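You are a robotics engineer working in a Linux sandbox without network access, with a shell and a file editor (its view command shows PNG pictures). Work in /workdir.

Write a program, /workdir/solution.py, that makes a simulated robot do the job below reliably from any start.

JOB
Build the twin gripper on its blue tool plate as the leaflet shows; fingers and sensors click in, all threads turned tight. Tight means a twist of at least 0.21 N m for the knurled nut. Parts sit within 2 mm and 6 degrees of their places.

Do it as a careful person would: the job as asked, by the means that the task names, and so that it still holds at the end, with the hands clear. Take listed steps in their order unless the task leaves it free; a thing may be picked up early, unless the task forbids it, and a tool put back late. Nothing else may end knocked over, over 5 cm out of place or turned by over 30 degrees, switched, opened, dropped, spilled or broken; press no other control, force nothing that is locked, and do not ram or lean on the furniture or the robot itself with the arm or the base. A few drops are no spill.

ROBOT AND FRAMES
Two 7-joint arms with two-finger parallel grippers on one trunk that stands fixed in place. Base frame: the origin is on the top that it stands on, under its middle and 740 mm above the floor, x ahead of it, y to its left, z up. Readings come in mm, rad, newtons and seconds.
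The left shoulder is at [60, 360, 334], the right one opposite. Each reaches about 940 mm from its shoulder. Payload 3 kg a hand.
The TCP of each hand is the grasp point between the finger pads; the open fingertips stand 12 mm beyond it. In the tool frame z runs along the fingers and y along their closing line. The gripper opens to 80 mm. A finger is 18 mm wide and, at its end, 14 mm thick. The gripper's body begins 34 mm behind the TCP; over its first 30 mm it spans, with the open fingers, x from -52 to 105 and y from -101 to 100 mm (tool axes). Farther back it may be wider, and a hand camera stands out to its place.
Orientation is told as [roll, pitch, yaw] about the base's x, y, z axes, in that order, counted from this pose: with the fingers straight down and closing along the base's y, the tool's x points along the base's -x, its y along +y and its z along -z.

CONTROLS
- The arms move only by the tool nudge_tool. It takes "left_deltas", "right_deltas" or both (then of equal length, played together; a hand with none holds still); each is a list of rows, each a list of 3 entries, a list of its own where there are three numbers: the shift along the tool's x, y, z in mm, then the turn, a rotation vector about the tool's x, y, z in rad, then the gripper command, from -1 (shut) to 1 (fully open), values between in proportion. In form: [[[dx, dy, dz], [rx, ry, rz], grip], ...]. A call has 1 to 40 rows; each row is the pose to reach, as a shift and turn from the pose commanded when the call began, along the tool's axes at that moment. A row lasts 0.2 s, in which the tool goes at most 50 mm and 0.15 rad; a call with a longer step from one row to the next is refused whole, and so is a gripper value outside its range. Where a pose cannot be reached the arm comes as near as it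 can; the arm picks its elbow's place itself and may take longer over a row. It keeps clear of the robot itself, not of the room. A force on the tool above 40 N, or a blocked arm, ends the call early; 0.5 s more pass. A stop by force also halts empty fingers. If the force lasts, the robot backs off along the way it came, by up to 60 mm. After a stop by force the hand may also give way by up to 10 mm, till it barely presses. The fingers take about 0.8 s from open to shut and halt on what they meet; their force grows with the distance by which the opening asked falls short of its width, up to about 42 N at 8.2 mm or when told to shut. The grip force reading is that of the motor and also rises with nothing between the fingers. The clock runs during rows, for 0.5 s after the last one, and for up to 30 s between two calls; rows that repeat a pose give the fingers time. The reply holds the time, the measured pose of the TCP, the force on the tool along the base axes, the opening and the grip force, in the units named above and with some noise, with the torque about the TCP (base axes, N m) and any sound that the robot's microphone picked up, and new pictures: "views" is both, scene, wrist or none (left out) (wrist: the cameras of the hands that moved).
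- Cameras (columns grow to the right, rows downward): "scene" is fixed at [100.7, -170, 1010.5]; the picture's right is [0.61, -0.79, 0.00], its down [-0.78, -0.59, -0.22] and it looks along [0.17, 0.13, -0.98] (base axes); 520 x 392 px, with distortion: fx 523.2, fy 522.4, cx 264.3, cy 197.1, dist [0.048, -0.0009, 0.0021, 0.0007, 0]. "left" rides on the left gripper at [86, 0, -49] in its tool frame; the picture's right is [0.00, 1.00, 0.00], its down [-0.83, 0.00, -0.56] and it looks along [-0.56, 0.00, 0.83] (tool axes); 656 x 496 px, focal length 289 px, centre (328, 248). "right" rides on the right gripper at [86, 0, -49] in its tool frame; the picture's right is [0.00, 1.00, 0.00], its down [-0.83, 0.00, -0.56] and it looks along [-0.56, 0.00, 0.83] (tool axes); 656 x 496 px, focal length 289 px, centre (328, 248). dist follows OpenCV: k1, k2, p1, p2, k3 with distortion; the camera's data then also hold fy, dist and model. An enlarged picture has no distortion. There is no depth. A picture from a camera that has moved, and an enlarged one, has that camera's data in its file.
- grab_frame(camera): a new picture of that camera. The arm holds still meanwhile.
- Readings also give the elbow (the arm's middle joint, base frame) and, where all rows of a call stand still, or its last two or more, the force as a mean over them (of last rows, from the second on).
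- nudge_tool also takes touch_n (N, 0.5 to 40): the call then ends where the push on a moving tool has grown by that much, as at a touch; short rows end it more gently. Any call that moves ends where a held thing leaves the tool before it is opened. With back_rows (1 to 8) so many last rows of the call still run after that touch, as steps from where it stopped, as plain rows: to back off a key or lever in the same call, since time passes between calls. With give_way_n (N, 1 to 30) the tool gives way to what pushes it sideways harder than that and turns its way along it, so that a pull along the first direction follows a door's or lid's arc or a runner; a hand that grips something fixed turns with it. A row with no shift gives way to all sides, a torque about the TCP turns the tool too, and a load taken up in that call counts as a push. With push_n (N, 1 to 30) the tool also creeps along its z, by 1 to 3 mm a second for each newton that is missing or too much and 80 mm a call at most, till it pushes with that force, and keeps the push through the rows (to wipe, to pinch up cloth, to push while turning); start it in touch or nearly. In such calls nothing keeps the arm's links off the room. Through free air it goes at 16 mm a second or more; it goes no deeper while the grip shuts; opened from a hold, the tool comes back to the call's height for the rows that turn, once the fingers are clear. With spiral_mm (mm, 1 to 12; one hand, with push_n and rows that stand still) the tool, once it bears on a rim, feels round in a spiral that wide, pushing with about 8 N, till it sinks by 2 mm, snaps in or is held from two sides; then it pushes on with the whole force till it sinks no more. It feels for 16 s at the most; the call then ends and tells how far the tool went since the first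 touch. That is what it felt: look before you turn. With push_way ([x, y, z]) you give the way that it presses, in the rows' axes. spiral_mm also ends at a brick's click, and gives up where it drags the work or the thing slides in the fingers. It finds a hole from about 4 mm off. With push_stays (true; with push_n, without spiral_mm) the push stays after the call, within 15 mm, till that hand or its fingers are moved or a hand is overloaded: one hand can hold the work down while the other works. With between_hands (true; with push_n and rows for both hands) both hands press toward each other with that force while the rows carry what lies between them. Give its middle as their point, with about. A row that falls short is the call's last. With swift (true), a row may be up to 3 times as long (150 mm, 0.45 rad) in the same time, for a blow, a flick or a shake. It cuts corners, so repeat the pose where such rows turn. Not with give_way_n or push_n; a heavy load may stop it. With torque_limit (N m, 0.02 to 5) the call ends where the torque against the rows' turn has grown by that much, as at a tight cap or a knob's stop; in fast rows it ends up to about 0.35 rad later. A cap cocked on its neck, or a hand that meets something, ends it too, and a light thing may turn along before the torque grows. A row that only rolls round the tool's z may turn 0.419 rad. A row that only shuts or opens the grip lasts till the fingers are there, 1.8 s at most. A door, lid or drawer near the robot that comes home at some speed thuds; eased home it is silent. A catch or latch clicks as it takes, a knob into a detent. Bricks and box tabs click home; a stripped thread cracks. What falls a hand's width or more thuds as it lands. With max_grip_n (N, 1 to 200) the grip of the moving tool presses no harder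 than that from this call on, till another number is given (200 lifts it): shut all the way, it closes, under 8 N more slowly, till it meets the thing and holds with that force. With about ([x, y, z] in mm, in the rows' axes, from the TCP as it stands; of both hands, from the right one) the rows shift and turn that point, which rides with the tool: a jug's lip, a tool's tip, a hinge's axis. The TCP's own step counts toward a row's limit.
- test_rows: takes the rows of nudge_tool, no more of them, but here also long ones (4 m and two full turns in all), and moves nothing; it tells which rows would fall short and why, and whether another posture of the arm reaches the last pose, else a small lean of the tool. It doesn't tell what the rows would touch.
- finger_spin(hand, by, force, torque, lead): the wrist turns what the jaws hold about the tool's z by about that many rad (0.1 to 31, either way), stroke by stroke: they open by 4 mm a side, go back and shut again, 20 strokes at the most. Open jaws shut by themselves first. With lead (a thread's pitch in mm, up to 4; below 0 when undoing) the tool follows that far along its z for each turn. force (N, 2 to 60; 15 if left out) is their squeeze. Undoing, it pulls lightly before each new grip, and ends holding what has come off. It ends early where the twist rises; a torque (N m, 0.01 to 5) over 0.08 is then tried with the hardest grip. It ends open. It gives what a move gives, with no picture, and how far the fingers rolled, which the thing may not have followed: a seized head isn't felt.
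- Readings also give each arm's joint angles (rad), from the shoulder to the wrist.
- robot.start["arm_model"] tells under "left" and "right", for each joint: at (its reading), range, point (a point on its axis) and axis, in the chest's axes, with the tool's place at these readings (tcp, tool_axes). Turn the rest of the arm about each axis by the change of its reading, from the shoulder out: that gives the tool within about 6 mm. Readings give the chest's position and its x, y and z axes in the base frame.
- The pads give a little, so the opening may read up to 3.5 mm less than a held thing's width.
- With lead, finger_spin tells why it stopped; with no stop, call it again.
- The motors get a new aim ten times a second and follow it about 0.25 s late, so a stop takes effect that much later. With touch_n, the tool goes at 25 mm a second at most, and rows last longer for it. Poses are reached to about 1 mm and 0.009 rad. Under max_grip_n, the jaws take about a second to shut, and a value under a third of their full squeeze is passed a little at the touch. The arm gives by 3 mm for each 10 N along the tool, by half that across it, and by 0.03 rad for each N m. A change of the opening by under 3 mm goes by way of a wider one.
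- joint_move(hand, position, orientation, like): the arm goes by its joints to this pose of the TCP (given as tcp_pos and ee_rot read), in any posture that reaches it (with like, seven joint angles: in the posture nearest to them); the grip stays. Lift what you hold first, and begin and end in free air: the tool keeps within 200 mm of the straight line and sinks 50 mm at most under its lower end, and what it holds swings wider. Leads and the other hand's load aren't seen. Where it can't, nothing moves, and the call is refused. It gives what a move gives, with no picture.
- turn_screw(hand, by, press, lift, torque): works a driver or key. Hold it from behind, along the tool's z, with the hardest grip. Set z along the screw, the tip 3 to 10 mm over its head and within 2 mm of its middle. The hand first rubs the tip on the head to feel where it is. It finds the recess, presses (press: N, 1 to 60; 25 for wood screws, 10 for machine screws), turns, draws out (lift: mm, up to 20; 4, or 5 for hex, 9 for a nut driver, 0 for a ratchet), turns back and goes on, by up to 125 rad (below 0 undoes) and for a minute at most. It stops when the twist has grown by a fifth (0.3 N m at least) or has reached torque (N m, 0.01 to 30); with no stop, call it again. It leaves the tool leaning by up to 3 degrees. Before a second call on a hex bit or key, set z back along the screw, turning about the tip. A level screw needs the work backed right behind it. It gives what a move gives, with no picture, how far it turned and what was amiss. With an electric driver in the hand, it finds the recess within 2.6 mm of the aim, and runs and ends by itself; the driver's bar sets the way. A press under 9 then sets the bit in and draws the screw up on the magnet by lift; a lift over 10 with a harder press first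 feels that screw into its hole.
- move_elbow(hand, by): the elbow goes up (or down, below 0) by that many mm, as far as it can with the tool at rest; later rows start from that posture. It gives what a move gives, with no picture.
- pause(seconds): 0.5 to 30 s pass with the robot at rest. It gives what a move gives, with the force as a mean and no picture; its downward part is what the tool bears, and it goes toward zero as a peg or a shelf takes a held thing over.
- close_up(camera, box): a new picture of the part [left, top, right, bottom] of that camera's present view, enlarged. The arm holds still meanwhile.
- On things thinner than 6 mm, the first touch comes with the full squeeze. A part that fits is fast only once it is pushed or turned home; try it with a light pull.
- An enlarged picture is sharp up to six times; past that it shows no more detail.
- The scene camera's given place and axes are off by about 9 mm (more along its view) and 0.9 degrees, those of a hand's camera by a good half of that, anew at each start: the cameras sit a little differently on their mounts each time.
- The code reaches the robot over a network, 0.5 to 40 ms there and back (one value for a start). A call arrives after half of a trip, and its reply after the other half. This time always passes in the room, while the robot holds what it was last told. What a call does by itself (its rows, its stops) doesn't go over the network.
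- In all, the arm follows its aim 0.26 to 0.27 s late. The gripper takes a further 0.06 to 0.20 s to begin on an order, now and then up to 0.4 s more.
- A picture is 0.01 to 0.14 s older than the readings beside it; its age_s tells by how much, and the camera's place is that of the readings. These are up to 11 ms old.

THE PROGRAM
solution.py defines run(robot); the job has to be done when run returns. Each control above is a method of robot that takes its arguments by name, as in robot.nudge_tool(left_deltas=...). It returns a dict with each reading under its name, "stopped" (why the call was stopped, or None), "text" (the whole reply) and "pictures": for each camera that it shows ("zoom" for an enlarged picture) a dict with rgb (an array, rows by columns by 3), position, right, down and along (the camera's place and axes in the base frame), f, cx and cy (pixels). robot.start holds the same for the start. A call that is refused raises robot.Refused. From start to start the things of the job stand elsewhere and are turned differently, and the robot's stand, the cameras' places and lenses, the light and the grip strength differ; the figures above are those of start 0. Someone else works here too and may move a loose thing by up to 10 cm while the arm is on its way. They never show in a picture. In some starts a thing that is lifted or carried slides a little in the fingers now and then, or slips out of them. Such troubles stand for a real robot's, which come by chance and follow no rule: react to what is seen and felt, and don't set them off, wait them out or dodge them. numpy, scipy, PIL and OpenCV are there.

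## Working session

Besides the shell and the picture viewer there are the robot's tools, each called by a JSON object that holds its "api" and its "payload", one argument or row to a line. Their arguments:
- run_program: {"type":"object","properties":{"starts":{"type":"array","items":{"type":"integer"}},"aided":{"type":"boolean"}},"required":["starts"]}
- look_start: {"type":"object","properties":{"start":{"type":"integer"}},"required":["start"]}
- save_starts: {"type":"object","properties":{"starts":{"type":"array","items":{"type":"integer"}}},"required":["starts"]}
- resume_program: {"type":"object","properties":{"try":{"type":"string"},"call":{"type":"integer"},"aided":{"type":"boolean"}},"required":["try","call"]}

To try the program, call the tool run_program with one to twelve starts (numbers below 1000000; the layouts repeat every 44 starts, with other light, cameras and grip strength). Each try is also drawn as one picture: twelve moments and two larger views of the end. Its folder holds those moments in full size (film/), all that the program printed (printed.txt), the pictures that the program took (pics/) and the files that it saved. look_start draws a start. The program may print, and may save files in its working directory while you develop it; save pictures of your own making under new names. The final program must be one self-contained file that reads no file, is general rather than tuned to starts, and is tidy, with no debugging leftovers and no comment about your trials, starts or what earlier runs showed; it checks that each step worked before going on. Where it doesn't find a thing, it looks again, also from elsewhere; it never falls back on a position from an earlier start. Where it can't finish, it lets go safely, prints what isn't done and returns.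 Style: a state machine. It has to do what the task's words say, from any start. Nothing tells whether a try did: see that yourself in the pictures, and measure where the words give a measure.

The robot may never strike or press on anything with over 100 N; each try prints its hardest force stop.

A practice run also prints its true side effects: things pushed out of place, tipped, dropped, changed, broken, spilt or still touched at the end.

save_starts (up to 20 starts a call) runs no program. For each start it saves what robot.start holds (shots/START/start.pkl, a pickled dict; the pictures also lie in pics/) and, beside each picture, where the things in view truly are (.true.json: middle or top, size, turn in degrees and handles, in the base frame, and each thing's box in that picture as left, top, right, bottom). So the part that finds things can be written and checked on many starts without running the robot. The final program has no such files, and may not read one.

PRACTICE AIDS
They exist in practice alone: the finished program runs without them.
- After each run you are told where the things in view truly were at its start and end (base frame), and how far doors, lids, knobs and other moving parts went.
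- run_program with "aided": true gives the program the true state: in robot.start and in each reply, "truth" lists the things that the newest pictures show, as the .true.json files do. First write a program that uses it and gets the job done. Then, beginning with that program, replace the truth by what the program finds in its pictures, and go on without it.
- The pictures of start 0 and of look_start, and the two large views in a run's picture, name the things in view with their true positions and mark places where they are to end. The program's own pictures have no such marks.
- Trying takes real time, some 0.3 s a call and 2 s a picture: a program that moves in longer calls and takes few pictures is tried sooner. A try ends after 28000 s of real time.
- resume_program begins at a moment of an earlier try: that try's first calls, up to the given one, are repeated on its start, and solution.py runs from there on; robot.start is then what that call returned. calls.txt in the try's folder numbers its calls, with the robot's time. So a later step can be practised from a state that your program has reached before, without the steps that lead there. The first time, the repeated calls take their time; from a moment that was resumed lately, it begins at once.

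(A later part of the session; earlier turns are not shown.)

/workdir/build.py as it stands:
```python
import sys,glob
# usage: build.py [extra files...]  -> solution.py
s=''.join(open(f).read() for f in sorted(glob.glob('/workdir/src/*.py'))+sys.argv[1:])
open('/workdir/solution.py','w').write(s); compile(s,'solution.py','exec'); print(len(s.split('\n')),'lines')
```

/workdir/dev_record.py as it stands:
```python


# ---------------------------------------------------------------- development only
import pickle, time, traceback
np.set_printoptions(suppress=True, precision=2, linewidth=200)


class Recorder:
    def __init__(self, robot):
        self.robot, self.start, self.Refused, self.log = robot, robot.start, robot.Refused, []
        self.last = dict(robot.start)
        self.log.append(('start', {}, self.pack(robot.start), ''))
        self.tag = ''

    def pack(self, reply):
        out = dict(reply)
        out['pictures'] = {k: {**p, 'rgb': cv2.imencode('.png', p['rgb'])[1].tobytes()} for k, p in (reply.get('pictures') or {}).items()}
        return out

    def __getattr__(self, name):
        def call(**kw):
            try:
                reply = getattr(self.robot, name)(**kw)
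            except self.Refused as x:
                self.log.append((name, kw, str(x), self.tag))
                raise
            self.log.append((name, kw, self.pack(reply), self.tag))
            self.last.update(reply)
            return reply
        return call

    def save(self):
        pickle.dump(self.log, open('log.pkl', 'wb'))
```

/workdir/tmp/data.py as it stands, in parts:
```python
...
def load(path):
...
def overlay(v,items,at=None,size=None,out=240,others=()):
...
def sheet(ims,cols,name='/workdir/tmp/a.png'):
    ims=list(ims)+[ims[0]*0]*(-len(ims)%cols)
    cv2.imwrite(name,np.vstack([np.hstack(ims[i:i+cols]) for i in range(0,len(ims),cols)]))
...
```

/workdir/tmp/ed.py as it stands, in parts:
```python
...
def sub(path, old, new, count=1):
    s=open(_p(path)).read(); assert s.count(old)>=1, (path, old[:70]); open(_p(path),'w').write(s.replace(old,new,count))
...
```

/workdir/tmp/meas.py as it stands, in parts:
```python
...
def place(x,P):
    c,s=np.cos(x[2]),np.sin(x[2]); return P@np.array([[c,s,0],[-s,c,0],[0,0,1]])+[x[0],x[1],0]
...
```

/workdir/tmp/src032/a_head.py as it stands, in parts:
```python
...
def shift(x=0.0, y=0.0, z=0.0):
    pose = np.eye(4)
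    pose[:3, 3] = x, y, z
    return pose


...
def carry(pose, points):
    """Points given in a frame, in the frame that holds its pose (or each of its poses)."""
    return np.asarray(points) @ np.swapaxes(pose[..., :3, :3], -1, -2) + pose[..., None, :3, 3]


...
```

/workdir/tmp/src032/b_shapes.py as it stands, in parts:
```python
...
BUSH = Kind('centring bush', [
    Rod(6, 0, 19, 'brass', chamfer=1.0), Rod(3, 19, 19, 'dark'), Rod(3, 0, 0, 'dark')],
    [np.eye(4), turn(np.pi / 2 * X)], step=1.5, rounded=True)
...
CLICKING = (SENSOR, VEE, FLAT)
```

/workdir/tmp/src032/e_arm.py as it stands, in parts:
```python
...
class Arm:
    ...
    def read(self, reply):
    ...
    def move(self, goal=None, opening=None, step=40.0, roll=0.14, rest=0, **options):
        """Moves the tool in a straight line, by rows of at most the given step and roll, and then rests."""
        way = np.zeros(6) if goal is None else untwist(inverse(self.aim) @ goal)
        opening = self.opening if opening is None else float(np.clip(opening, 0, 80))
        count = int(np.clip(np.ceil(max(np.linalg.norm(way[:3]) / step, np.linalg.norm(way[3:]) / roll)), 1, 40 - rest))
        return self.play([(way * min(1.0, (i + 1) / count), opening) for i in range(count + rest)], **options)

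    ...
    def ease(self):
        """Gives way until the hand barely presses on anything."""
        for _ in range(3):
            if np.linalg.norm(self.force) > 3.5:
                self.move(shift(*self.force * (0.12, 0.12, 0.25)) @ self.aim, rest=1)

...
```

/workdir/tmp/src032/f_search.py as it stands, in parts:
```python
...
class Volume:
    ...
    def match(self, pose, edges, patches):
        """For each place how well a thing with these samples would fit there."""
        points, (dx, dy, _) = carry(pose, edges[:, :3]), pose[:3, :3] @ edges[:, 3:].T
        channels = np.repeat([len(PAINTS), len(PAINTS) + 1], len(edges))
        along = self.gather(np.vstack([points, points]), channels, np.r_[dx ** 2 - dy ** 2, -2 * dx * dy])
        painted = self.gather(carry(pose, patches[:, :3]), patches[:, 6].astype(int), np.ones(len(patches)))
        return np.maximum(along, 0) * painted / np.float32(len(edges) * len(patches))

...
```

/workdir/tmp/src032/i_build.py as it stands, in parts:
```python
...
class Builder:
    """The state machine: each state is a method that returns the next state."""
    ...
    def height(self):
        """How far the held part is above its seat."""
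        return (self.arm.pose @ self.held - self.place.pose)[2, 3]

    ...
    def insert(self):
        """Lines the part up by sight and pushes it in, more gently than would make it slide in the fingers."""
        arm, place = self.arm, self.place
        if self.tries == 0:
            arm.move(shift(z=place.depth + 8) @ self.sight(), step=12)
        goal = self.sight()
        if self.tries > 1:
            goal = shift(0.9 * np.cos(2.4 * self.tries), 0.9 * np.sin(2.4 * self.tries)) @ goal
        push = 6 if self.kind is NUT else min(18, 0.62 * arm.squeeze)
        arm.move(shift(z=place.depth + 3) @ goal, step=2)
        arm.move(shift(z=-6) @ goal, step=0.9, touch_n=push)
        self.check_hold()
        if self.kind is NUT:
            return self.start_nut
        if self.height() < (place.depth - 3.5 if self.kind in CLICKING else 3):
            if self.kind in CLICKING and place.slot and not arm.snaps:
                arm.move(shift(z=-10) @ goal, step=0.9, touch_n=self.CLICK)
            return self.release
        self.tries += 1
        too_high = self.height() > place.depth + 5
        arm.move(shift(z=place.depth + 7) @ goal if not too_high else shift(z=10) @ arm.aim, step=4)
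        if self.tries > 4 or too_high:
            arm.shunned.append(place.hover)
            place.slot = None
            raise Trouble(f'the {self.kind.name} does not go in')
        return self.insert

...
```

```bash
cd /workdir; for s in 251 253; do for n in $(grep -n "does not go in" runs/032_start$s/log.txt | cut -d: -f1); do echo "### $s $n"; sed -n "$((n-36)),$((n))p" runs/032_start$s/log.txt | grep -E "PLAN|hold|touch|!!" | cut -c1-170; done; done; cat src/c_vision.py
```

```text
### 251 571
   PLAN right vee finger at [ 319. -294.   19.] up-0.5 lean 75 w16 open 29 m0.03 q[-1.2 -0.2  1.1  3.   1.3  1.   0.3] -> [252. 202.] m1.00 stroke 0 cpu 14
      hold [-0.2  0.2 -0.  -0.   0.2  0. ] s=0.74 true-est [-0.1 -0.4  0.5] tilt 91
   mv#611 touch2.5 part-place [-0.1 -0.3  0.3] F [-0.7 -0.1  0.2] w14.7 sq39 row 15 (right): touch was asked; the commanded pos
   PLAN right vee finger at [278. 202.   8.] up0.0 lean 75 w16 open 29 m0.15 q[ 1.   0.6  0.1  1.9  0.3  0.8 -2.2] -> stand m0.32 stroke 0 cpu 15
      hold [-0.1 -0.  -0.5 -0.   0.2  0. ] s=0.78 true-est [ 0.6 -0.8 -0.6] tilt 0
      hold [-0.1 -0.  -0.5 -0.   0.2  0. ] s=0.80 true-est [ 0.5 -1.  -0.8] tilt 0
   mv#629 touch18 part-place [ 3.9  5.2 33.8] F [0.5 0.2 0.1] w14.6 sq39 row 6 (right): the arm was blocked (hand on someth hardest press of base, trunk or arm so far: 44
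   !! insert: the vee finger does not go in
### 251 634
      hold [-0.1 -0.1  0.5  0.  -2.6  0. ] s=0.84 true-est [-0.5  0.   0. ] tilt 0
      hold [-0.3 -0.1  0.6 -0.1 -1.5  0. ] s=0.83 true-est [-1.  -0.2  0.1] tilt 2
   mv#660 touch18 part-place [0.7 0.  8.8] F [-0.1  0.3  1.6] w15.3 sq39 row 12 (left): touch was asked; the commanded pose hardest press of base, trunk or arm so far: 44
      hold [-0.3 -0.2  0.7 -0.  -1.4 -0. ] s=0.82 true-est [-0.6  0.3 -0.2] tilt 2
   mv#664 touch18 part-place [2.2 0.2 8.2] F [1.1 0.8 1. ] w15.3 sq39 row 11 (left): touch was asked; the commanded pose hardest press of base, trunk or arm so far: 44 N
      hold [-0.4 -0.2  0.7  0.  -1.5 -0. ] s=0.83 true-est [-0.8  0.8  0.2] tilt 1
   mv#668 touch18 part-place [-0.3 -1.9  9.2] F [ 0.2 -0.9  1. ] w15.3 sq39 row 13 (left): touch was asked; the commanded pose hardest press of base, trunk or arm so far:
      hold [-0.3 -0.1  0.6 -0.  -1.4  0. ] s=0.80 true-est [-0.9 -0.1  0.1] tilt 2
   mv#672 touch18 part-place [0.5 0.2 9.2] F [0.2 0.1 1.2] w15.2 sq40 row 12 (left): touch was asked; the commanded pose hardest press of base, trunk or arm so far: 44 N
      hold [-0.4 -0.2  0.6 -0.  -1.2 -0. ] s=0.85 true-est [-0.3  0.2  0.2] tilt 1
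   mv#676 touch18 part-place [-0.9 -0.9  9.3] F [-0.1 -1.4  0.8] w15.2 sq39 row 12 (left): touch was asked; the commanded pose hardest press of base, trunk or arm so far:
   !! insert: the vee finger does not go in
### 253 449
      hold [ 0.1 -0.5 -1.1 -0.1 -0.8  0. ] s=0.81 true-est [ 0.5 -0.8 -0.1] tilt 1
      hold [-1.3 -0.5 -0.  -0.   0.3  0. ] s=0.79 true-est [ 2.1 -1.3  0.9] tilt 1
   mv#437 touch18 part-place [ 0.5 -0.6  7.5] F [-0.2  0.6  1.1] w15.7 sq36 row 16 (left): touch was asked; the commanded pose
      hold [-1.3 -0.5  0.  -0.   0.2 -0. ] s=0.76 true-est [ 2.2 -1.6  1. ] tilt 1
   mv#441 touch18 part-place [-0.4  0.2  7. ] F [-0.2  0.2  0.9] w15.7 sq36 row 15 (left): touch was asked; the commanded pose
      hold [-1.3 -0.5 -0.   0.   0.2 -0. ] s=0.75 true-est [ 2.1 -1.   0.9] tilt 1
   mv#445 touch18 part-place [-0.4 -1.5  7.4] F [ 0.3 -0.2  1.6] w15.7 sq36 row 14 (left): touch was asked; the commanded pose
      hold [ 0.1 -0.6 -1.2 -0.  -0.8 -0. ] s=0.79 true-est [ 1.  -0.7  0.6] tilt 0
   mv#449 touch18 part-place [-0.5  1.   6.9] F [-0.5  1.3  2.1] w15.7 sq36 row 14 (left): touch was asked; the commanded pose
      hold [-1.3 -0.5 -0.   0.   0.2 -0. ] s=0.77 true-est [ 2.4 -1.7  1. ] tilt 0
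   mv#453 touch18 part-place [-1.8 -0.3  6.1] F [-0.3  1.6  1. ] w15.7 sq36 row 15 (left): touch was asked; the commanded pose
   !! insert: the vee finger does not go in


# ---------------------------------------------------------------- pictures

PICTURE = np.array([656.0, 496.0])
FOCAL = 289.0
MAT_COLOUR = np.array([-0.31, -0.2, 4.7], np.float32)
FOOT = 60, 360  # where the left arm stands; the right one is opposite
CAMERA = shift(86, 0, -49) @ turn(-0.595 * Y) @ turn(np.pi / 2 * Z)  # in the tool frame


def edge_field(image, floor):
    """Per pixel the clear edge that runs there, as cos and sin of twice its normal's angle."""
    dx, dy = (cv2.Sobel(image, cv2.CV_32F, *order, scale=1 / 8) for order in ((1, 0), (0, 1)))
    xx, yy, xy = (cv2.GaussianBlur((a * b).sum(2), (0, 0), 0.6) for a, b in ((dx, dx), (dy, dy), (dx, dy)))
    return np.dstack([xx - yy, 2 * xy]) / (xx + yy + floor ** 2)[..., None]


def sample(image, pixels):
    """An image's values at an array of pixels; zero outside of it."""
    flat = pixels.reshape(-1, 2).astype(np.float32)
    padded = np.resize(flat, (len(flat) // 1000 + 1, 1000, 2))
    values = cv2.remap(image, padded, None, cv2.INTER_LINEAR)
    return values.reshape(-1, *image.shape[2:])[:len(flat)].reshape(pixels.shape[:-1] + image.shape[2:])


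def ramp(values, none, full):
    """Zero at one bound and beyond, one at the other bound and beyond."""
    return np.clip((values - none) / (full - none), 0, 1)


def from_feet(x, y):
    """How far places are from the nearer arm's foot."""
    return np.hypot(x - FOOT[0], abs(y) - FOOT[1])


def behind_feet(points, eye):
    """Which points are hidden by the foot of an arm."""
    return np.any([Rod(60, -10, 400, at=(FOOT[0], side * FOOT[1])).blocks(np.array(points), eye) for side in SIDES], axis=0)


class View:
    """One picture of a hand camera."""

    def __init__(self, picture, arm, past_load=False):
        self.arm, self.opening = arm, arm.width
        self.covered = [arm.load] if past_load and len(arm.load) else []
        self.rgb = picture['rgb']
        self.focal, self.centre = picture['f'], np.array([picture['cx'], picture['cy']]) - 0.5
        self.reported = shift(*picture['position'])
        axes = np.array([picture['right'], picture['down'], picture['along']]).T
        self.reported[:3, :3] = Rotation.from_matrix(axes).as_matrix()
        self.tool = self.reported @ inverse(CAMERA)
        colours = self.colours()[::4, ::4]
        greenish = (abs(colours - MAT_COLOUR) < (0.15, 0.15, 1.2)).all(-1)
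        if greenish.mean() > 0.25 and self.focal < 1.5 * FOCAL:
            arm.mat_colour = np.median(colours[greenish], axis=0)

    @property
    def pose(self):
        return self.reported @ self.arm.mount

    @property
    def eye(self):
        return self.pose[:3, 3]

    def project(self, points):
        seen = carry(inverse(self.pose), points)
        return seen[..., :2] / np.maximum(seen[..., 2:], 1) * self.focal + self.centre

    def scale(self, point):
        """Pixels per mm at a point."""
        return self.focal / max((point - self.eye) @ self.pose[:3, 2], 1)

    def colours(self):
        """Per pixel the logarithms of red over green, of blue over green and of green."""
        red, green, blue = cv2.split(np.log(cv2.GaussianBlur(self.rgb.astype(np.float32), (0, 0), 0.7) + 4))
        return np.dstack([red - green, blue - green, green])

    def paints(self):
        """Per pixel how well it matches each paint (0 to 255), judged against the mat's colour."""
        red, blue, light = cv2.split(self.colours() - self.arm.mat_colour)
        glare = 0.7 * ramp(self.rgb[..., :2].min(2).astype(np.float32), 240, 252)
        matches = {
            'mat': ramp(np.hypot(red, blue), 0.12, 0.06) * ramp(light, -1.6, -1.1),
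            'grey': ramp(np.hypot(red - 0.3, blue - 0.13), 0.22, 0.13) * ramp(light, -1.3, -0.8),
            'dark': ramp(light, -0.3, -0.8),
            'blue': ramp(blue - red, 0.15, 0.4) * ramp(blue, 0.15, 0.3),
            'green': ramp(red, -0.15, -0.4) * ramp(blue, 0.2, 0.0),
            'orange': ramp(red, 0.48, 0.62) * ramp(blue, 0.0, -0.2),
            'yellow': ramp(blue, -0.15, -0.35) * ramp(abs(red - 0.38), 0.25, 0.15) * ramp(light, -0.8, -0.4),
            'brass': np.maximum(ramp(blue - 0.4 * red, -0.1, -0.25) * ramp(abs(red - 0.3), 0.5, 0.38), glare)}
        matches['not mat'] = 1 - matches['mat']
        return (255 * np.dstack([matches[paint] for paint in PAINTS])).astype(np.uint8)

    def tone(self):
        return cv2.GaussianBlur(np.sqrt(self.rgb.astype(np.float32)), (0, 0), 0.6)

    def edge_field(self):
        return edge_field(self.tone, 0.25)

    def free(self):
        """One where the picture is not covered by the hand itself."""
        mask = np.ones(self.rgb.shape[:2], np.uint8)
        for points in [box.corners for box in finger_boxes(self.opening) + HAND[:1]] + self.covered:
            points = carry(self.tool, points + 1.2 * np.sign(points - points.mean(0)))
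            cv2.fillConvexPoly(mask, cv2.convexHull(self.project(points).round().astype(np.int32)), 0)
        return cv2.erode(mask, np.ones((5, 5), np.uint8), borderValue=0)

    def sees(self, points, others=()):
        """Which points show in the picture, with other things standing in the way."""
        seen = (sample(self.free, self.project(points)) > 0) & ~behind_feet(points, self.eye)
        for other in others:
            if seen.any():
                to_other = inverse(other.pose)
                seen[seen] = ~other.kind.blocks(carry(to_other, points[seen]), carry(to_other, [self.eye])[0])
        return seen

    def skyline(self, points):
        """Per pixel the height of the highest one among the points that show there."""
        heights = np.zeros(self.rgb.shape[:2], np.float32)
        pixels = self.project(points).round().astype(int)[:, ::-1]
        inside = ((pixels >= 0) & (pixels < heights.shape)).all(1)
        np.maximum.at(heights, tuple(pixels[inside].T), points[inside, 2])
        return cv2.morphologyEx(heights, cv2.MORPH_CLOSE, np.ones((2 * int(self.focal / 200 + 1) + 1,) * 2, np.uint8))

    def edges_of(self, kind, pose, others=()):
        """The edge samples of a thing that show in this picture, in its own frame."""
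        edges = kind.visible_edges(carry(inverse(pose), [self.eye])[0])
        points = carry(pose, edges[:, :3])
        return edges[self.sees(points + 1.2 * unit(self.eye - points), others)]

    def edge_support(self, kind, pose, others):
        """For each edge sample in view, how clearly the picture has an edge along it."""
        edges = self.edges_of(kind, pose, others)
        points, directions = carry(pose, edges[:, :3]), edges[:, 3:] @ pose[:3, :3].T
        du, dv = unit(self.project(points + 0.1 * directions) - self.project(points)).T
        normals = unit(cross(points - self.eye, directions))
        found = sample(self.edge_field, self.project(points + np.array([-0.5, 0, 0.5])[:, None, None] * normals))
        return np.max(found[..., 0] * (dv ** 2 - du ** 2) - found[..., 1] * 2 * du * dv, axis=0)

    def paint_support(self, kind, pose, others):
        """For each patch in view, how well it has its paint.

        Metal mirrors the ground unless it faces up: bare metal tells nothing then, and brass may look dark, above all on the plate.
        """
        patches = kind.visible_patches(carry(inverse(pose), [self.eye])[0])
        points, normals = carry(pose, patches[:, :3]), patches[:, 3:6] @ pose[:3, :3].T
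        paints, facing_up = patches[:, 6].astype(int), normals[:, 2] > 0.6
        matches = sample(self.paints, self.project(points)) / 255
        darkened = ((paints == PAINTS.index('brass')) & ~facing_up) * (1.0 if carry(pose, [kind.middle])[0, 2] > 11 else 0.6)
        support = np.maximum(matches[np.arange(len(paints)), paints], darkened * matches[:, PAINTS.index('dark')])
        return support[((paints > PAINTS.index('dark')) | facing_up) & self.sees(points + 0.5 * normals, others)]

    def find_edges(self, points, directions, reach):
        """For each edge sample a plane through the eye and the picture's nearest edge, and a weight."""
        normals = unit(cross(points - self.eye, directions))
        pixel = 1 / self.scale(points.mean(0))
        reach = max(reach, 1.3 * pixel)
        step = max(0.5 * pixel, reach / 12)
        offsets = np.arange(-np.ceil(reach / step) - 2, np.ceil(reach / step) + 3) * step
        grid = points[:, None] + normals[:, None] * offsets[:, None]
        profile = np.mean([sample(self.tone, self.project(grid + along * directions[:, None]))
                           for along in (-0.6, 0, 0.6)], axis=0)
        slope = np.linalg.norm(profile[:, 2:] - profile[:, :-2], axis=2)
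        before, here, after = slope[:, :-2], slope[:, 1:-1], slope[:, 2:]
        offsets = offsets[2:-2]
        appeal = np.where((here >= before) & (here > after), np.sqrt(here), 0) * np.exp(-(offsets / reach) ** 2)
        best = np.arange(len(points)), appeal.argmax(1)
        bend = np.maximum(2 * here[best] - before[best] - after[best], 1e-6)
        offset = offsets[best[1]] + step * np.clip((after[best] - before[best]) / bend / 2, -0.5, 0.5)
        weight = (appeal[best] > 0) * here[best] ** 2 / (here[best] ** 2 + 0.5 ** 2)
        return unit(cross(points + normals * offset[:, None] - self.eye, directions)), weight


def fit(kind, views, model, spreads, reaches, others=()):
    """The numbers for which model(numbers, view), a pose, lays a thing's edges on the pictures'."""
    spreads = np.asarray(spreads, float)
    numbers = np.zeros(len(spreads))
    for reach in reaches:
        found = []
        for view in views:
            pose = model(numbers, view)
            edges = view.edges_of(kind, pose, others)
            if len(edges) > 5:
                points = carry(pose, edges[:, :3])
                normals, weights = view.find_edges(points, edges[:, 3:] @ pose[:3, :3].T, reach)
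                slopes = [((carry(model(numbers + 1e-3 * change, view), edges[:, :3]) - points) * normals).sum(1)
                          for change in np.diag(spreads)]
                noise = np.full(len(points), np.hypot(0.15, 0.4 / view.scale(points.mean(0))))
                found.append(np.c_[((points - view.eye) * normals).sum(1), weights, noise, 1e3 * np.array(slopes).T])
        if not found:
            break
        found = np.vstack(found)
        (misses, weights, noise), slopes = found[:, :3].T, found[:, 3:]
        step = np.zeros(len(spreads))
        for _ in range(5):
            trust = weights / noise ** 2 / (1 + ((misses + slopes @ step) / np.maximum(noise, reach / 4)) ** 2) / 6
            step = -np.linalg.solve(slopes.T @ (slopes * trust[:, None]) + np.eye(len(spreads)),
                                    slopes.T @ (misses * trust) + numbers / spreads)
        numbers = numbers + step * spreads
    return numbers
```

```bash
cd /workdir; sed -n "440,520p" runs/032_start252/log.txt | grep -E "PLAN|hold|touch|!!|seated" | cut -c1-150; echo; sed -n "450,520p" runs/032_start253/log.txt | grep -E "PLAN|hold|touch|!!|seated" | cut -c1-150; cat tmp/data.py; grep mounts runs/032_start25[23]/log.txt; cat src/b_shapes.py | sed -n 150,228p
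```

```text
      hold [-1.2 -0.4  0.   0.  -0.1 -0. ] s=0.72 true-est [0.9 1.3 0.1] tilt 0
      hold [-1.2 -0.4 -0.   0.  -0.  -0. ] s=0.80 true-est [ 0.9  1.1 -0.2] tilt 0
   mv#530 touch15.2 part-place [ 0.2 -0.4  0.1] F [-0.7  3.8 11.8] w15.7 sq25 
      seated vee finger dz -0.19 r=0.92 true [7.0, 60.0] yaw -90.0 off 1
   PLAN left vee finger at [ 316. -273.   33.] up1.0 lean 0 w16 open 29 m0.90 q[ 1.2  0.7  0.   1.6  0.   0.8 -0.4] -> the vee finger on the left m0.8
      hold [-0.8 -0.3 -0.   0.1  0.2 -0. ] s=0.74 true-est [2.1 0.3 0.3] tilt 0
      hold [-0.8 -0.3 -0.  -0.   0.2 -0. ] s=0.72 true-est [2.3 0.  0.9] tilt 1
   mv#550 touch15.2 part-place [-0.3  0.   7. ] F [-2.5  1.2  2.5] w15.7 sq25 row 15 (left): touch was asked; the commanded pose
      hold [-1.  -0.3 -0.   0.   0.  -0. ] s=0.77 true-est [ 2.2 -0.3  0.2] tilt 0
   mv#554 touch15.6 part-place [-1.3  0.7 -0.4] F [-0.4  0.9  1.3] w15.7 sq25 row 20 (left): touch was asked; the commanded pose heard: snap
      seated vee finger dz 0.06 r=0.87 true [61.0, 114.0] yaw 171.0 off 1
   PLAN left flat finger at [ 393. -278.   26.] up1.0 lean 0 w16 open 29 m1.00 q[ 1.1  0.8  0.   1.5  0.   0.9 -1. ] -> the flat finger on the right m
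      hold [-0.3 -0.4  0.  -0.  -0.4 -0. ] s=0.77 true-est [ 1.3 -0.5  0.1] tilt 0
      hold [-0.1 -0.4  0.  -0.  -0.2 -0. ] s=0.83 true-est [ 0.7 -0.4 -0.4] tilt 1
   mv#571 touch15.7 part-place [-0.3 -1.3  7.9] F [0.2 0.8 0.9] w15.5 sq25 row 14 (left): touch was asked; the commanded pose
      hold [-0.4 -0.4  0.  -0.  -0.5 -0. ] s=0.79 true-est [ 1.5 -0.5  0.3] tilt 1
   mv#575 touch15.3 part-place [ 1.3 -0.6  9. ] F [0.4 0.6 1.2] w15.5 sq25 row 11 (left): touch was asked; the commanded pose
      hold [-0.3 -0.4  0.   0.  -0.4  0. ] s=0.81 true-est [0.7 0.1 0.1] tilt 0
   mv#579 touch15.7 part-place [-0.3 -1.1  7.5] F [-1.6  0.8  2.7] w15.5 sq25 row 11 (left): touch was asked; the commanded pose
      hold [-0.4 -0.4 -0.  -0.  -0.5  0. ] s=0.79 true-est [ 1.2  0.2 -0.3] tilt 1
   mv#583 touch15.3 part-place [-0.7  0.8 -0.1] F [-2.2  1.9  1.3] w15.5 sq25 row 21 (left): touch was asked; the commanded pose heard: snap

      hold [-1.2 -0.5  0.   0.  -0.  -0. ] s=0.86 true-est [1.3 1.2 1.6] tilt 1
      hold [-1.2 -0.4 -0.   0.   0.  -0. ] s=0.88 true-est [1.1 1.8 1.4] tilt 1
   mv#463 touch18 part-place [-0.3 -0.3  6.9] F [0.1 0.7 1.7] w15.7 sq36 row 19 (left): touch was asked; the commanded pose
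      hold [-0.9 -0.4 -0.   0.   0.3 -0. ] s=0.82 true-est [0.2 1.7 2. ] tilt 2
   mv#467 touch18 part-place [-0.9 -1.   6.9] F [ 0.6 -0.5  1.7] w15.7 sq36 row 18 (left): touch was asked; the commanded pose
      hold [ 0.1 -0.5 -1.6  0.1  4.  -0. ] s=0.84 true-est [0.9 0.9 0.4] tilt 4
   mv#471 touch18 part-place [ 0.5 -1.2 -0.3] F [-2.4  4.5 13.9] w15.7 sq37 
      seated vee finger dz 0.39 r=0.89 true [7.0, 60.0] yaw -90.0 off 2
   PLAN left vee finger at [ 316. -266.   34.] up1.0 lean 0 w16 open 29 m0.92 q[ 1.2  0.7 -0.   1.7  0.   0.8 -0.4] -> the vee finger on the right m0.
      hold [-0.4 -0.5  0.   0.  -0.5 -0. ] s=0.80 true-est [ 0.5 -0.8 -0.5] tilt 1
      hold [-0.5 -0.6 -0.   0.1 -0.4 -0. ] s=0.81 true-est [-0.1 -0.9 -0.1] tilt 0
   mv#490 touch18 part-place [-0.4 -0.2  7.4] F [-0.2  0.   0.5] w15.5 sq36 row 14 (left): touch was asked; the commanded pose
      hold [-0.5 -0.5  0.   0.  -0.4 -0. ] s=0.82 true-est [ 0.7 -0.2 -0.3] tilt 0
   mv#494 touch18 part-place [-0.3  0.1  0.2] F [-0.1  0.9  0.8] w15.5 sq36 row 18 (left): touch was asked; the commanded pose heard: snap
      seated vee finger dz 0.34 r=0.89 true [61.0, 114.0] yaw 155.0 off 0
      seated knurled nut dz -0.13 r=0.88 true [20.0, 36.0] yaw 75.0 off 1
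      seated knurled nut dz -0.43 r=0.88 true [20.0, 36.0] yaw 50.0 off 1
      seated sleeve sensor dz 0.07 r=0.84 true [4.0, 62.0] yaw -174.0 off 1
      seated sleeve sensor dz -0.31 r=0.78 true [4.0, 62.0] yaw -84.0 off 1
      seated vee finger dz 0.45 r=0.86 true [61.0, 114.0] yaw 154.0 off 1
      seated vee finger dz 0.13 r=0.87 true [61.0, 114.0] yaw 155.0 off 1
      seated flat finger dz 0.11 r=0.91 true [61.0, 114.0] yaw 156.0 off 1
      seated flat finger dz -0.09 r=0.90 true [61.0, 114.0] yaw 155.0 off 1
import sys,pickle,glob,time; sys.path.insert(0,'/workdir')
import numpy as np,cv2
src=''.join(open(f).read() for f in sorted(glob.glob('/workdir/src/*.py')))
open('/workdir/tmp/lib.py','w').write(src)
from lib import *
np.set_printoptions(suppress=True, precision=2, linewidth=200)
KINDS_BY_NAME={k.name:k for k in (PLATE,BUSH,BODY,NUT,SENSOR,VEE,FLAT)}
class Fake:
    Refused=Exception
def load(path):
    log=pickle.load(open(f'/workdir/runs/{path}/log.pkl','rb'))
    f=Fake(); f.start=log[0][2]; arms={s:Arm(f,s) for s in('left','right')}; arms['left'].other,arms['right'].other=arms['right'],arms['left']
    views=[];T={}
    for i,(name,kw,r,tag) in enumerate(log):
        if not isinstance(r,dict): continue
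        for t in r.get('truth') or []: T[t['name'],tuple(t['centre'])]=t
        if 'left_tcp_pos' in r:
            for a in arms.values(): a.read(r)
        if name in('grab_frame','close_up'):
            p=dict(list(r['pictures'].values())[0]); p['rgb']=cv2.imdecode(np.frombuffer(p['rgb'],np.uint8),1)
            v=View(p,arms[kw['camera']]); v.tag=tag; v.truth=r.get('truth'); v.n=i; views.append(v)
    return arms,views,list(T.values())
def true_pose(t):
    k=KINDS_BY_NAME[t['name']]
    return shift(t['centre'][0],t['centre'][1],t['foot_top_z'][0])@turn(np.radians(t['yaw'])*Z)@k.rests[0]
def overlay(v,items,at=None,size=None,out=240,others=()):
    im=v.rgb[:,:,::-1]
    if at is None: M=np.array([[1,0,0],[0,1,0.]]); dim=(656,496)
    else:
        u=v.project([at])[0]; s=out/(size*v.scale(np.array(at))); M=np.array([[s,0,out/2-s*u[0]],[0,s,out/2-s*u[1]]]); dim=(out,out)
    im=cv2.warpAffine(im,M,dim,flags=cv2.INTER_CUBIC)
    for k,pose in items:
        e=v.edges_of(k,pose,others)
        for u in v.project(carry(pose,e[:,:3]))@M[:,:2].T+M[:,2]: cv2.circle(im,tuple((u*16).round().astype(int)),10,(255,0,255),-1,cv2.LINE_AA,4)
    return im[::-1,::-1].copy()
def sheet(ims,cols,name='/workdir/tmp/a.png'):
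    ims=list(ims)+[ims[0]*0]*(-len(ims)%cols)
    cv2.imwrite(name,np.vstack([np.hstack(ims[i:i+cols]) for i in range(0,len(ims),cols)]))
SETS=['013_start0','013_start30']+[f'014_start{s}' for s in (19,21,38,12,4,40,47,13,16,46)]
runs/032_start252/log.txt:   mounts [('right', '[ 5.94  0.96 -8.89] [-0.5  0.1  0.2]'), ('left', '[-2.36 -3.99 -6.91] [ 0.3  0.1 -0.2]')]
runs/032_start253/log.txt:   mounts [('right', '[2.16 3.36 3.82] [0.2 0.9 0. ]'), ('left', '[  0.28   1.52 -11.97] [0.2 0.2 0.2]')]

    def creases(self, shape):
        """A shape's edges, less those where it runs flush into another one."""
        edges = shape.edges(self.step)
        if shape.flat or isinstance(shape, Rod):
            return edges
        first = np.roll(edges[:, 3:], 1, axis=1)
        second = np.roll(first, 1, axis=1)
        filled = sum(self.holds(edges[:, :3] + 0.2 * (a * first + b * second)).astype(int)
                     for a, b in itertools.product((-1, 1), repeat=2))
        return edges[filled % 2 == 1]

    def painted(self, shape):
        """Rows of a point on the open surface, its normal and the number of its paint."""
        inner, depth = shape.inner(1.3)
        skin = inner.skin(1.5 * self.step)
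        skin[:, :3] += skin[:, 3:] * depth
        keep = ~self.holds(skin[:, :3] + 0.5 * skin[:, 3:])
        if shape.flat:
            keep &= self.holds(skin[:, :3] - 0.5 * skin[:, 3:]) & (abs(skin[:, 3:]) @ depth == 0)
        else:
            for mark in self.shapes:
                keep &= ~(mark.flat & mark.holds(skin[:, :3], 1.0))
        return np.c_[skin[keep], np.full(keep.sum(), PAINTS.index(shape.paint))]

    def visible_edges(self, eye):
        edges = np.vstack([self.edges] + [solid.outline(eye, self.step) for solid in self.solids])
        rays = unit(eye - edges[:, :3])
        return edges[~self.blocks(edges[:, :3] + 1.2 * rays, eye) & (abs((rays * edges[:, 3:]).sum(1)) < 0.95)]

    def visible_patches(self, eye):
        patches = self.patches[(unit(eye - self.patches[:, :3]) * self.patches[:, 3:6]).sum(1) > 0.35]
        return patches[~self.blocks(patches[:, :3], eye)]


def finger(name, paint, side):
    """A finger whose blade stands on the given side (in x) of its base."""
    shapes = [Box((-4.5, -4.5, 0), (4.5, 4.5, 9), 'grey'), Box((-8, -8, 9), (8, 8, 21), paint),
              Box((0, -8, 21), (8 * side, 8, 53), paint)]
    rests = [np.eye(4), turn(np.pi / 2 * X), turn(-np.pi / 2 * X), turn(side * np.pi / 2 * Y),
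             turn(-side * (np.pi / 2 + 0.245) * Y), turn(np.pi * X)]
    return Kind(name, shapes, rests)


SIDES = (-1, 1)
PLATE = Kind('tool plate', [
    Box((-90, -60, 0), (90, 60, 12), 'blue'), Box((-25, -53, 12), (25, -39, 12), 'grey'),
    *[Rod(4, 12, 27, at=(52 * side, -42), chamfer=1.0) for side in SIDES],
    *[Rod(radius, 12, 12, at=(52 * side, y)) for side in SIDES for radius, y in ((7, 12), (5, 47))]], step=4.0)
BUSH = Kind('centring bush', [
    Rod(6, 0, 19, 'brass', chamfer=1.0), Rod(3, 19, 19, 'dark'), Rod(3, 0, 0, 'dark')],
    [np.eye(4), turn(np.pi / 2 * X)], step=1.5, rounded=True)
BODY = Kind('gripper body', [
    Box((-23, -14, 0), (23, 14, 46), 'grey'), Box((-14, -68, 0), (14, -14, 8), 'grey'),
    *[Box((2.5 * side, -11, 46), (22.5 * side, 11, 58), 'grey') for side in SIDES],
    *[Box((7.2 * side, -5.3, 58), (17.8 * side, 5.3, 58), 'dark') for side in SIDES],
    Box((-23, -14, 18), (23, -14, 28), 'dark'), Rod(4.6, 8, 8, at=(0, -54))],
    [np.eye(4), turn(np.pi / 2 * Y), turn(-np.pi / 2 * Y), turn(-np.pi / 2 * X), turn(np.pi * X),
     turn(0.72 * X)], step=3.0)
NUT = Kind('knurled nut', [
    Rod(14, 5.7, 16, 'grey', chamfer=0.6), Rod(9, 0, 5.7, 'grey'), Rod(4.3, 16, 16), Rod(4.3, 0, 0)],
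    [np.eye(4), turn(np.pi / 2 * X), turn(np.pi * X)], rounded=True)
SENSOR = Kind('sleeve sensor', [
    Rod(4, 0, 8.2, 'grey', chamfer=0.6), Rod(8.4, 8.2, 12.4, 'grey'), Rod(6, 12.4, 32.3, 'grey'),
    Rod(7, 32.3, 58, 'yellow', chamfer=0.4)],
    [np.eye(4), turn(1.6 * X), turn(np.pi * X)], rounded=True)
VEE = finger('vee finger', 'green', 1)
FLAT = finger('flat finger', 'orange', -1)
HOLES = [(x, y) for x in (-22, 22) for y in (-22, 22)]  # of the finger stand; a peg fits them only crosswise
STAND_FEET = [Box((-62, -12, 0), (62, 12, 3.3), 'grey'), *[Rod(5, 3.3, 5.5, at=(52 * side, 0)) for side in SIDES]]
FINGER_STAND = Kind('finger stand', [
    Box((-40, -40, 0), (40, 40, 15.8), 'grey'), *STAND_FEET,
    *[Box((x - 4.6, y - 4.6, 15.8), (x + 4.6, y + 4.6, 15.8)) for x, y in HOLES]], step=4.0)
SENSOR_STAND = Kind('sensor stand', [
    Box((-40, -15, 0), (40, 15, 15.8), 'grey'), *STAND_FEET,
    *[Rod(4.7, 15.8, 15.8, at=(22 * side, 0)) for side in SIDES]], step=4.0)
PARTS = (BUSH, BODY, NUT, SENSOR, VEE, FLAT)
FINGERS = (VEE, FLAT)
CLICKING = (SENSOR, VEE, FLAT)
```

```bash
cd /workdir/tmp; cat > t80.py <<'EOF'
# insertion statistics from log.txt + log.pkl (tool yaw)
import re,glob,sys,pickle,numpy as np,collections
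np.set_printoptions(suppress=True,precision=2,linewidth=200)
rows=[]
for d in sorted(glob.glob('/workdir/runs/0[23][0-9]_start*')):
    if int(d.split('/')[-1][:3])<26: continue
    try: L=open(d+'/log.txt').read().split('\n')
    except OSError: continue
    cur=None; state=None
    for l in L:
        m=re.match(r'   PLAN (\w+) (.*?) at .* lean (\d+) w(\d+).*-> (.*?) m\d',l)
        if m: cur=dict(run=d.split('/')[-1],arm=m[1],kind=m[2],lean=int(m[3]),w=int(m[4]),to=m[5],tries=[],hold=None); rows.append(cur)
        m=re.match(r'== (\w+)',l)
        if m: state=m[1]
        m=re.match(r'      hold \[(.*?)\]',l)
        if m and cur: cur['hold']=np.array(m[1].split(),float)
        m=re.match(r'   mv#(\d+) touch(\S+) part-place \[(.*?)\] F \[(.*?)\]',l)
        if m and state=='insert' and cur and float(m[2])<25: cur['tries'].append((int(m[1]),np.array(m[3].split(),float),np.array(m[4].split(),float),cur['hold']))
        if 'does not go in' in l and cur: cur['fail']=True; cur=None
pickle.dump(rows,open('ins.pkl','wb'))
C=collections.defaultdict(list)
for r in rows:
    if r['tries']: C[r['kind'],r['arm'],'stand' if r['to']=='stand' else 'slot'].append(9 if r.get('fail') else len(r['tries']))
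for k in sorted(C): print(k,len(C[k]),sorted(collections.Counter(C[k]).items()))
EOF
python t80.py; ls ../runs/032_start252 | head -20; du -sh ../runs; df -h /workdir | tail -1
```

```text
('centring bush', 'left', 'slot') 55 [(1, 48), (2, 5), (4, 1), (5, 1)]
('centring bush', 'right', 'slot') 25 [(1, 22), (2, 3)]
('flat finger', 'left', 'slot') 42 [(1, 33), (2, 4), (3, 1), (4, 2), (5, 1), (9, 1)]
('flat finger', 'left', 'stand') 10 [(1, 7), (2, 3)]
('flat finger', 'right', 'slot') 23 [(1, 15), (2, 3), (3, 4), (5, 1)]
('flat finger', 'right', 'stand') 16 [(1, 8), (2, 6), (9, 2)]
('gripper body', 'left', 'slot') 35 [(1, 35)]
('gripper body', 'right', 'slot') 40 [(1, 39), (2, 1)]
('knurled nut', 'left', 'slot') 39 [(1, 39)]
('knurled nut', 'right', 'slot') 32 [(1, 32)]
('sleeve sensor', 'left', 'slot') 46 [(1, 42), (2, 4)]
('sleeve sensor', 'right', 'slot') 24 [(1, 24)]
('vee finger', 'left', 'slot') 48 [(1, 31), (2, 8), (3, 2), (4, 1), (5, 2), (9, 4)]
('vee finger', 'left', 'stand') 12 [(1, 2), (2, 2), (9, 8)]
('vee finger', 'right', 'slot') 16 [(1, 11), (2, 3), (3, 1), (4, 1)]
('vee finger', 'right', 'stand') 16 [(1, 4), (3, 2), (4, 2), (9, 8)]
calls.txt
film
film.png
hist.pkl
last.pkl
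log.pkl
log.txt
mounts.pkl
pics
printed.txt
scene.pkl
solution.py
5.6G	../runs
/dev/vda        252G  7.3G   74G   9% /
```

```bash
cd /workdir/tmp; cat > t81.py <<'EOF'
from data import *
def crop(run,calls):
    arms,views,T=load(run); M=pickle.load(open(f'/workdir/runs/{run}/mounts.pkl','rb'))
    for s in M: arms[s].mount=M[s]
    return [overlay(v,[],carry(v.tool,[(0,0,32)])[0],70,420) for v in views if v.n in calls]
ims=crop('032_start252',(503,549-1,569,570))[:3]+crop('032_start253',(435,461,488))
sheet(ims,3)
EOF
python t81.py; grep -E "^(50[0-9]|54[5-9]|56[6-9]|570) " ../runs/032_start252/calls.txt | cut -c1-80
```

```text
500 1113.3 s joint_move
501 1113.3 s grab_frame
502 1115.0 s nudge_tool
503 1115.1 s grab_frame
504 1116.4 s nudge_tool
505 1119.9 s nudge_tool
506 1121.0 s nudge_tool
507 1121.0 s grab_frame
508 1122.2 s nudge_tool
509 1125.3 s nudge_tool
545 1176.5 s joint_move
546 1176.5 s grab_frame
547 1178.2 s nudge_tool
548 1178.2 s grab_frame
549 1179.5 s nudge_tool
566 1208.0 s joint_move
567 1208.0 s grab_frame
568 1209.8 s nudge_tool
569 1209.8 s grab_frame
570 1211.1 s nudge_tool
```

View /workdir/tmp/a.png

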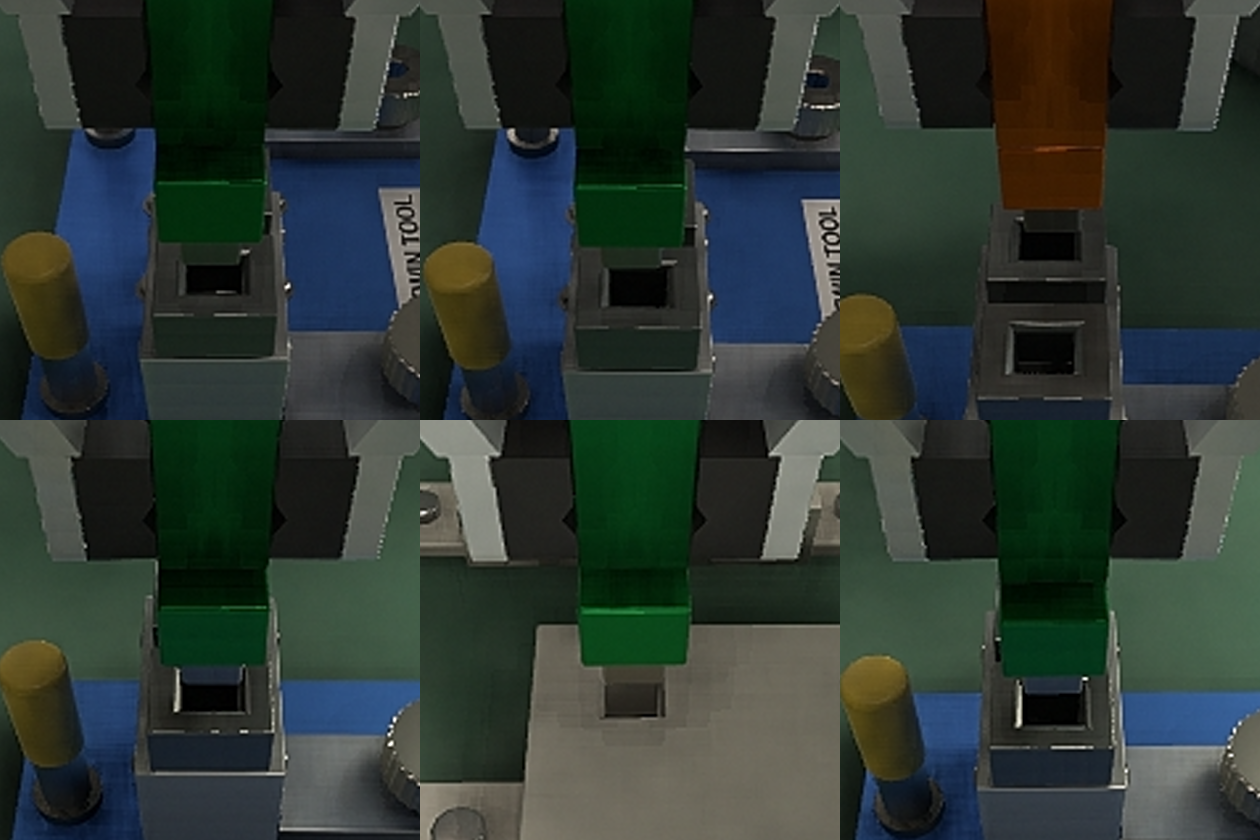

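```bash
cd /workdir/tmp; cat ed.py; cat > e1.py <<'EOF'
from ed import *
sub('i_build', """            return self.start_nut
        if self.height() < (place.depth - 3.5""", """            return self.start_nut
        if -3.5 < self.height() - place.depth < 0:  # it stands on the chamfer
            arm.move(rest=12, push_n=0.8 * push, push_way=(-arm.aim[2, :3]).tolist(), give_way_n=1)
            arm.ease()
        if self.height() < (place.depth - 3.5""")
EOF
python e1.py; cd ..; cat > exp_off.py <<'EOF'


sight0 = Builder.sight
def sight(self):
    goal = sight0(self)
    if self.tries == 0 and self.kind in CLICKING + (BUSH,):
        a = 1.7 * self.moves
        goal = shift(1.0 * np.cos(a), 1.0 * np.sin(a)) @ goal
    return goal
Builder.sight = sight
EOF
python build.py dev_record.py dev_log.py exp_off.py
```

```text
def _p(path): return '/workdir/src/'+path+('' if path.endswith('.py') else '.py')
def sub(path, old, new, count=1):
    s=open(_p(path)).read(); assert s.count(old)>=1, (path, old[:70]); open(_p(path),'w').write(s.replace(old,new,count))
def between(path, start, end, new):
    s=open(_p(path)).read(); a=s.index(start); b=s.index(end,a) if end else len(s); open(_p(path),'w').write(s[:a]+new+s[b:])
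2539 lines
```

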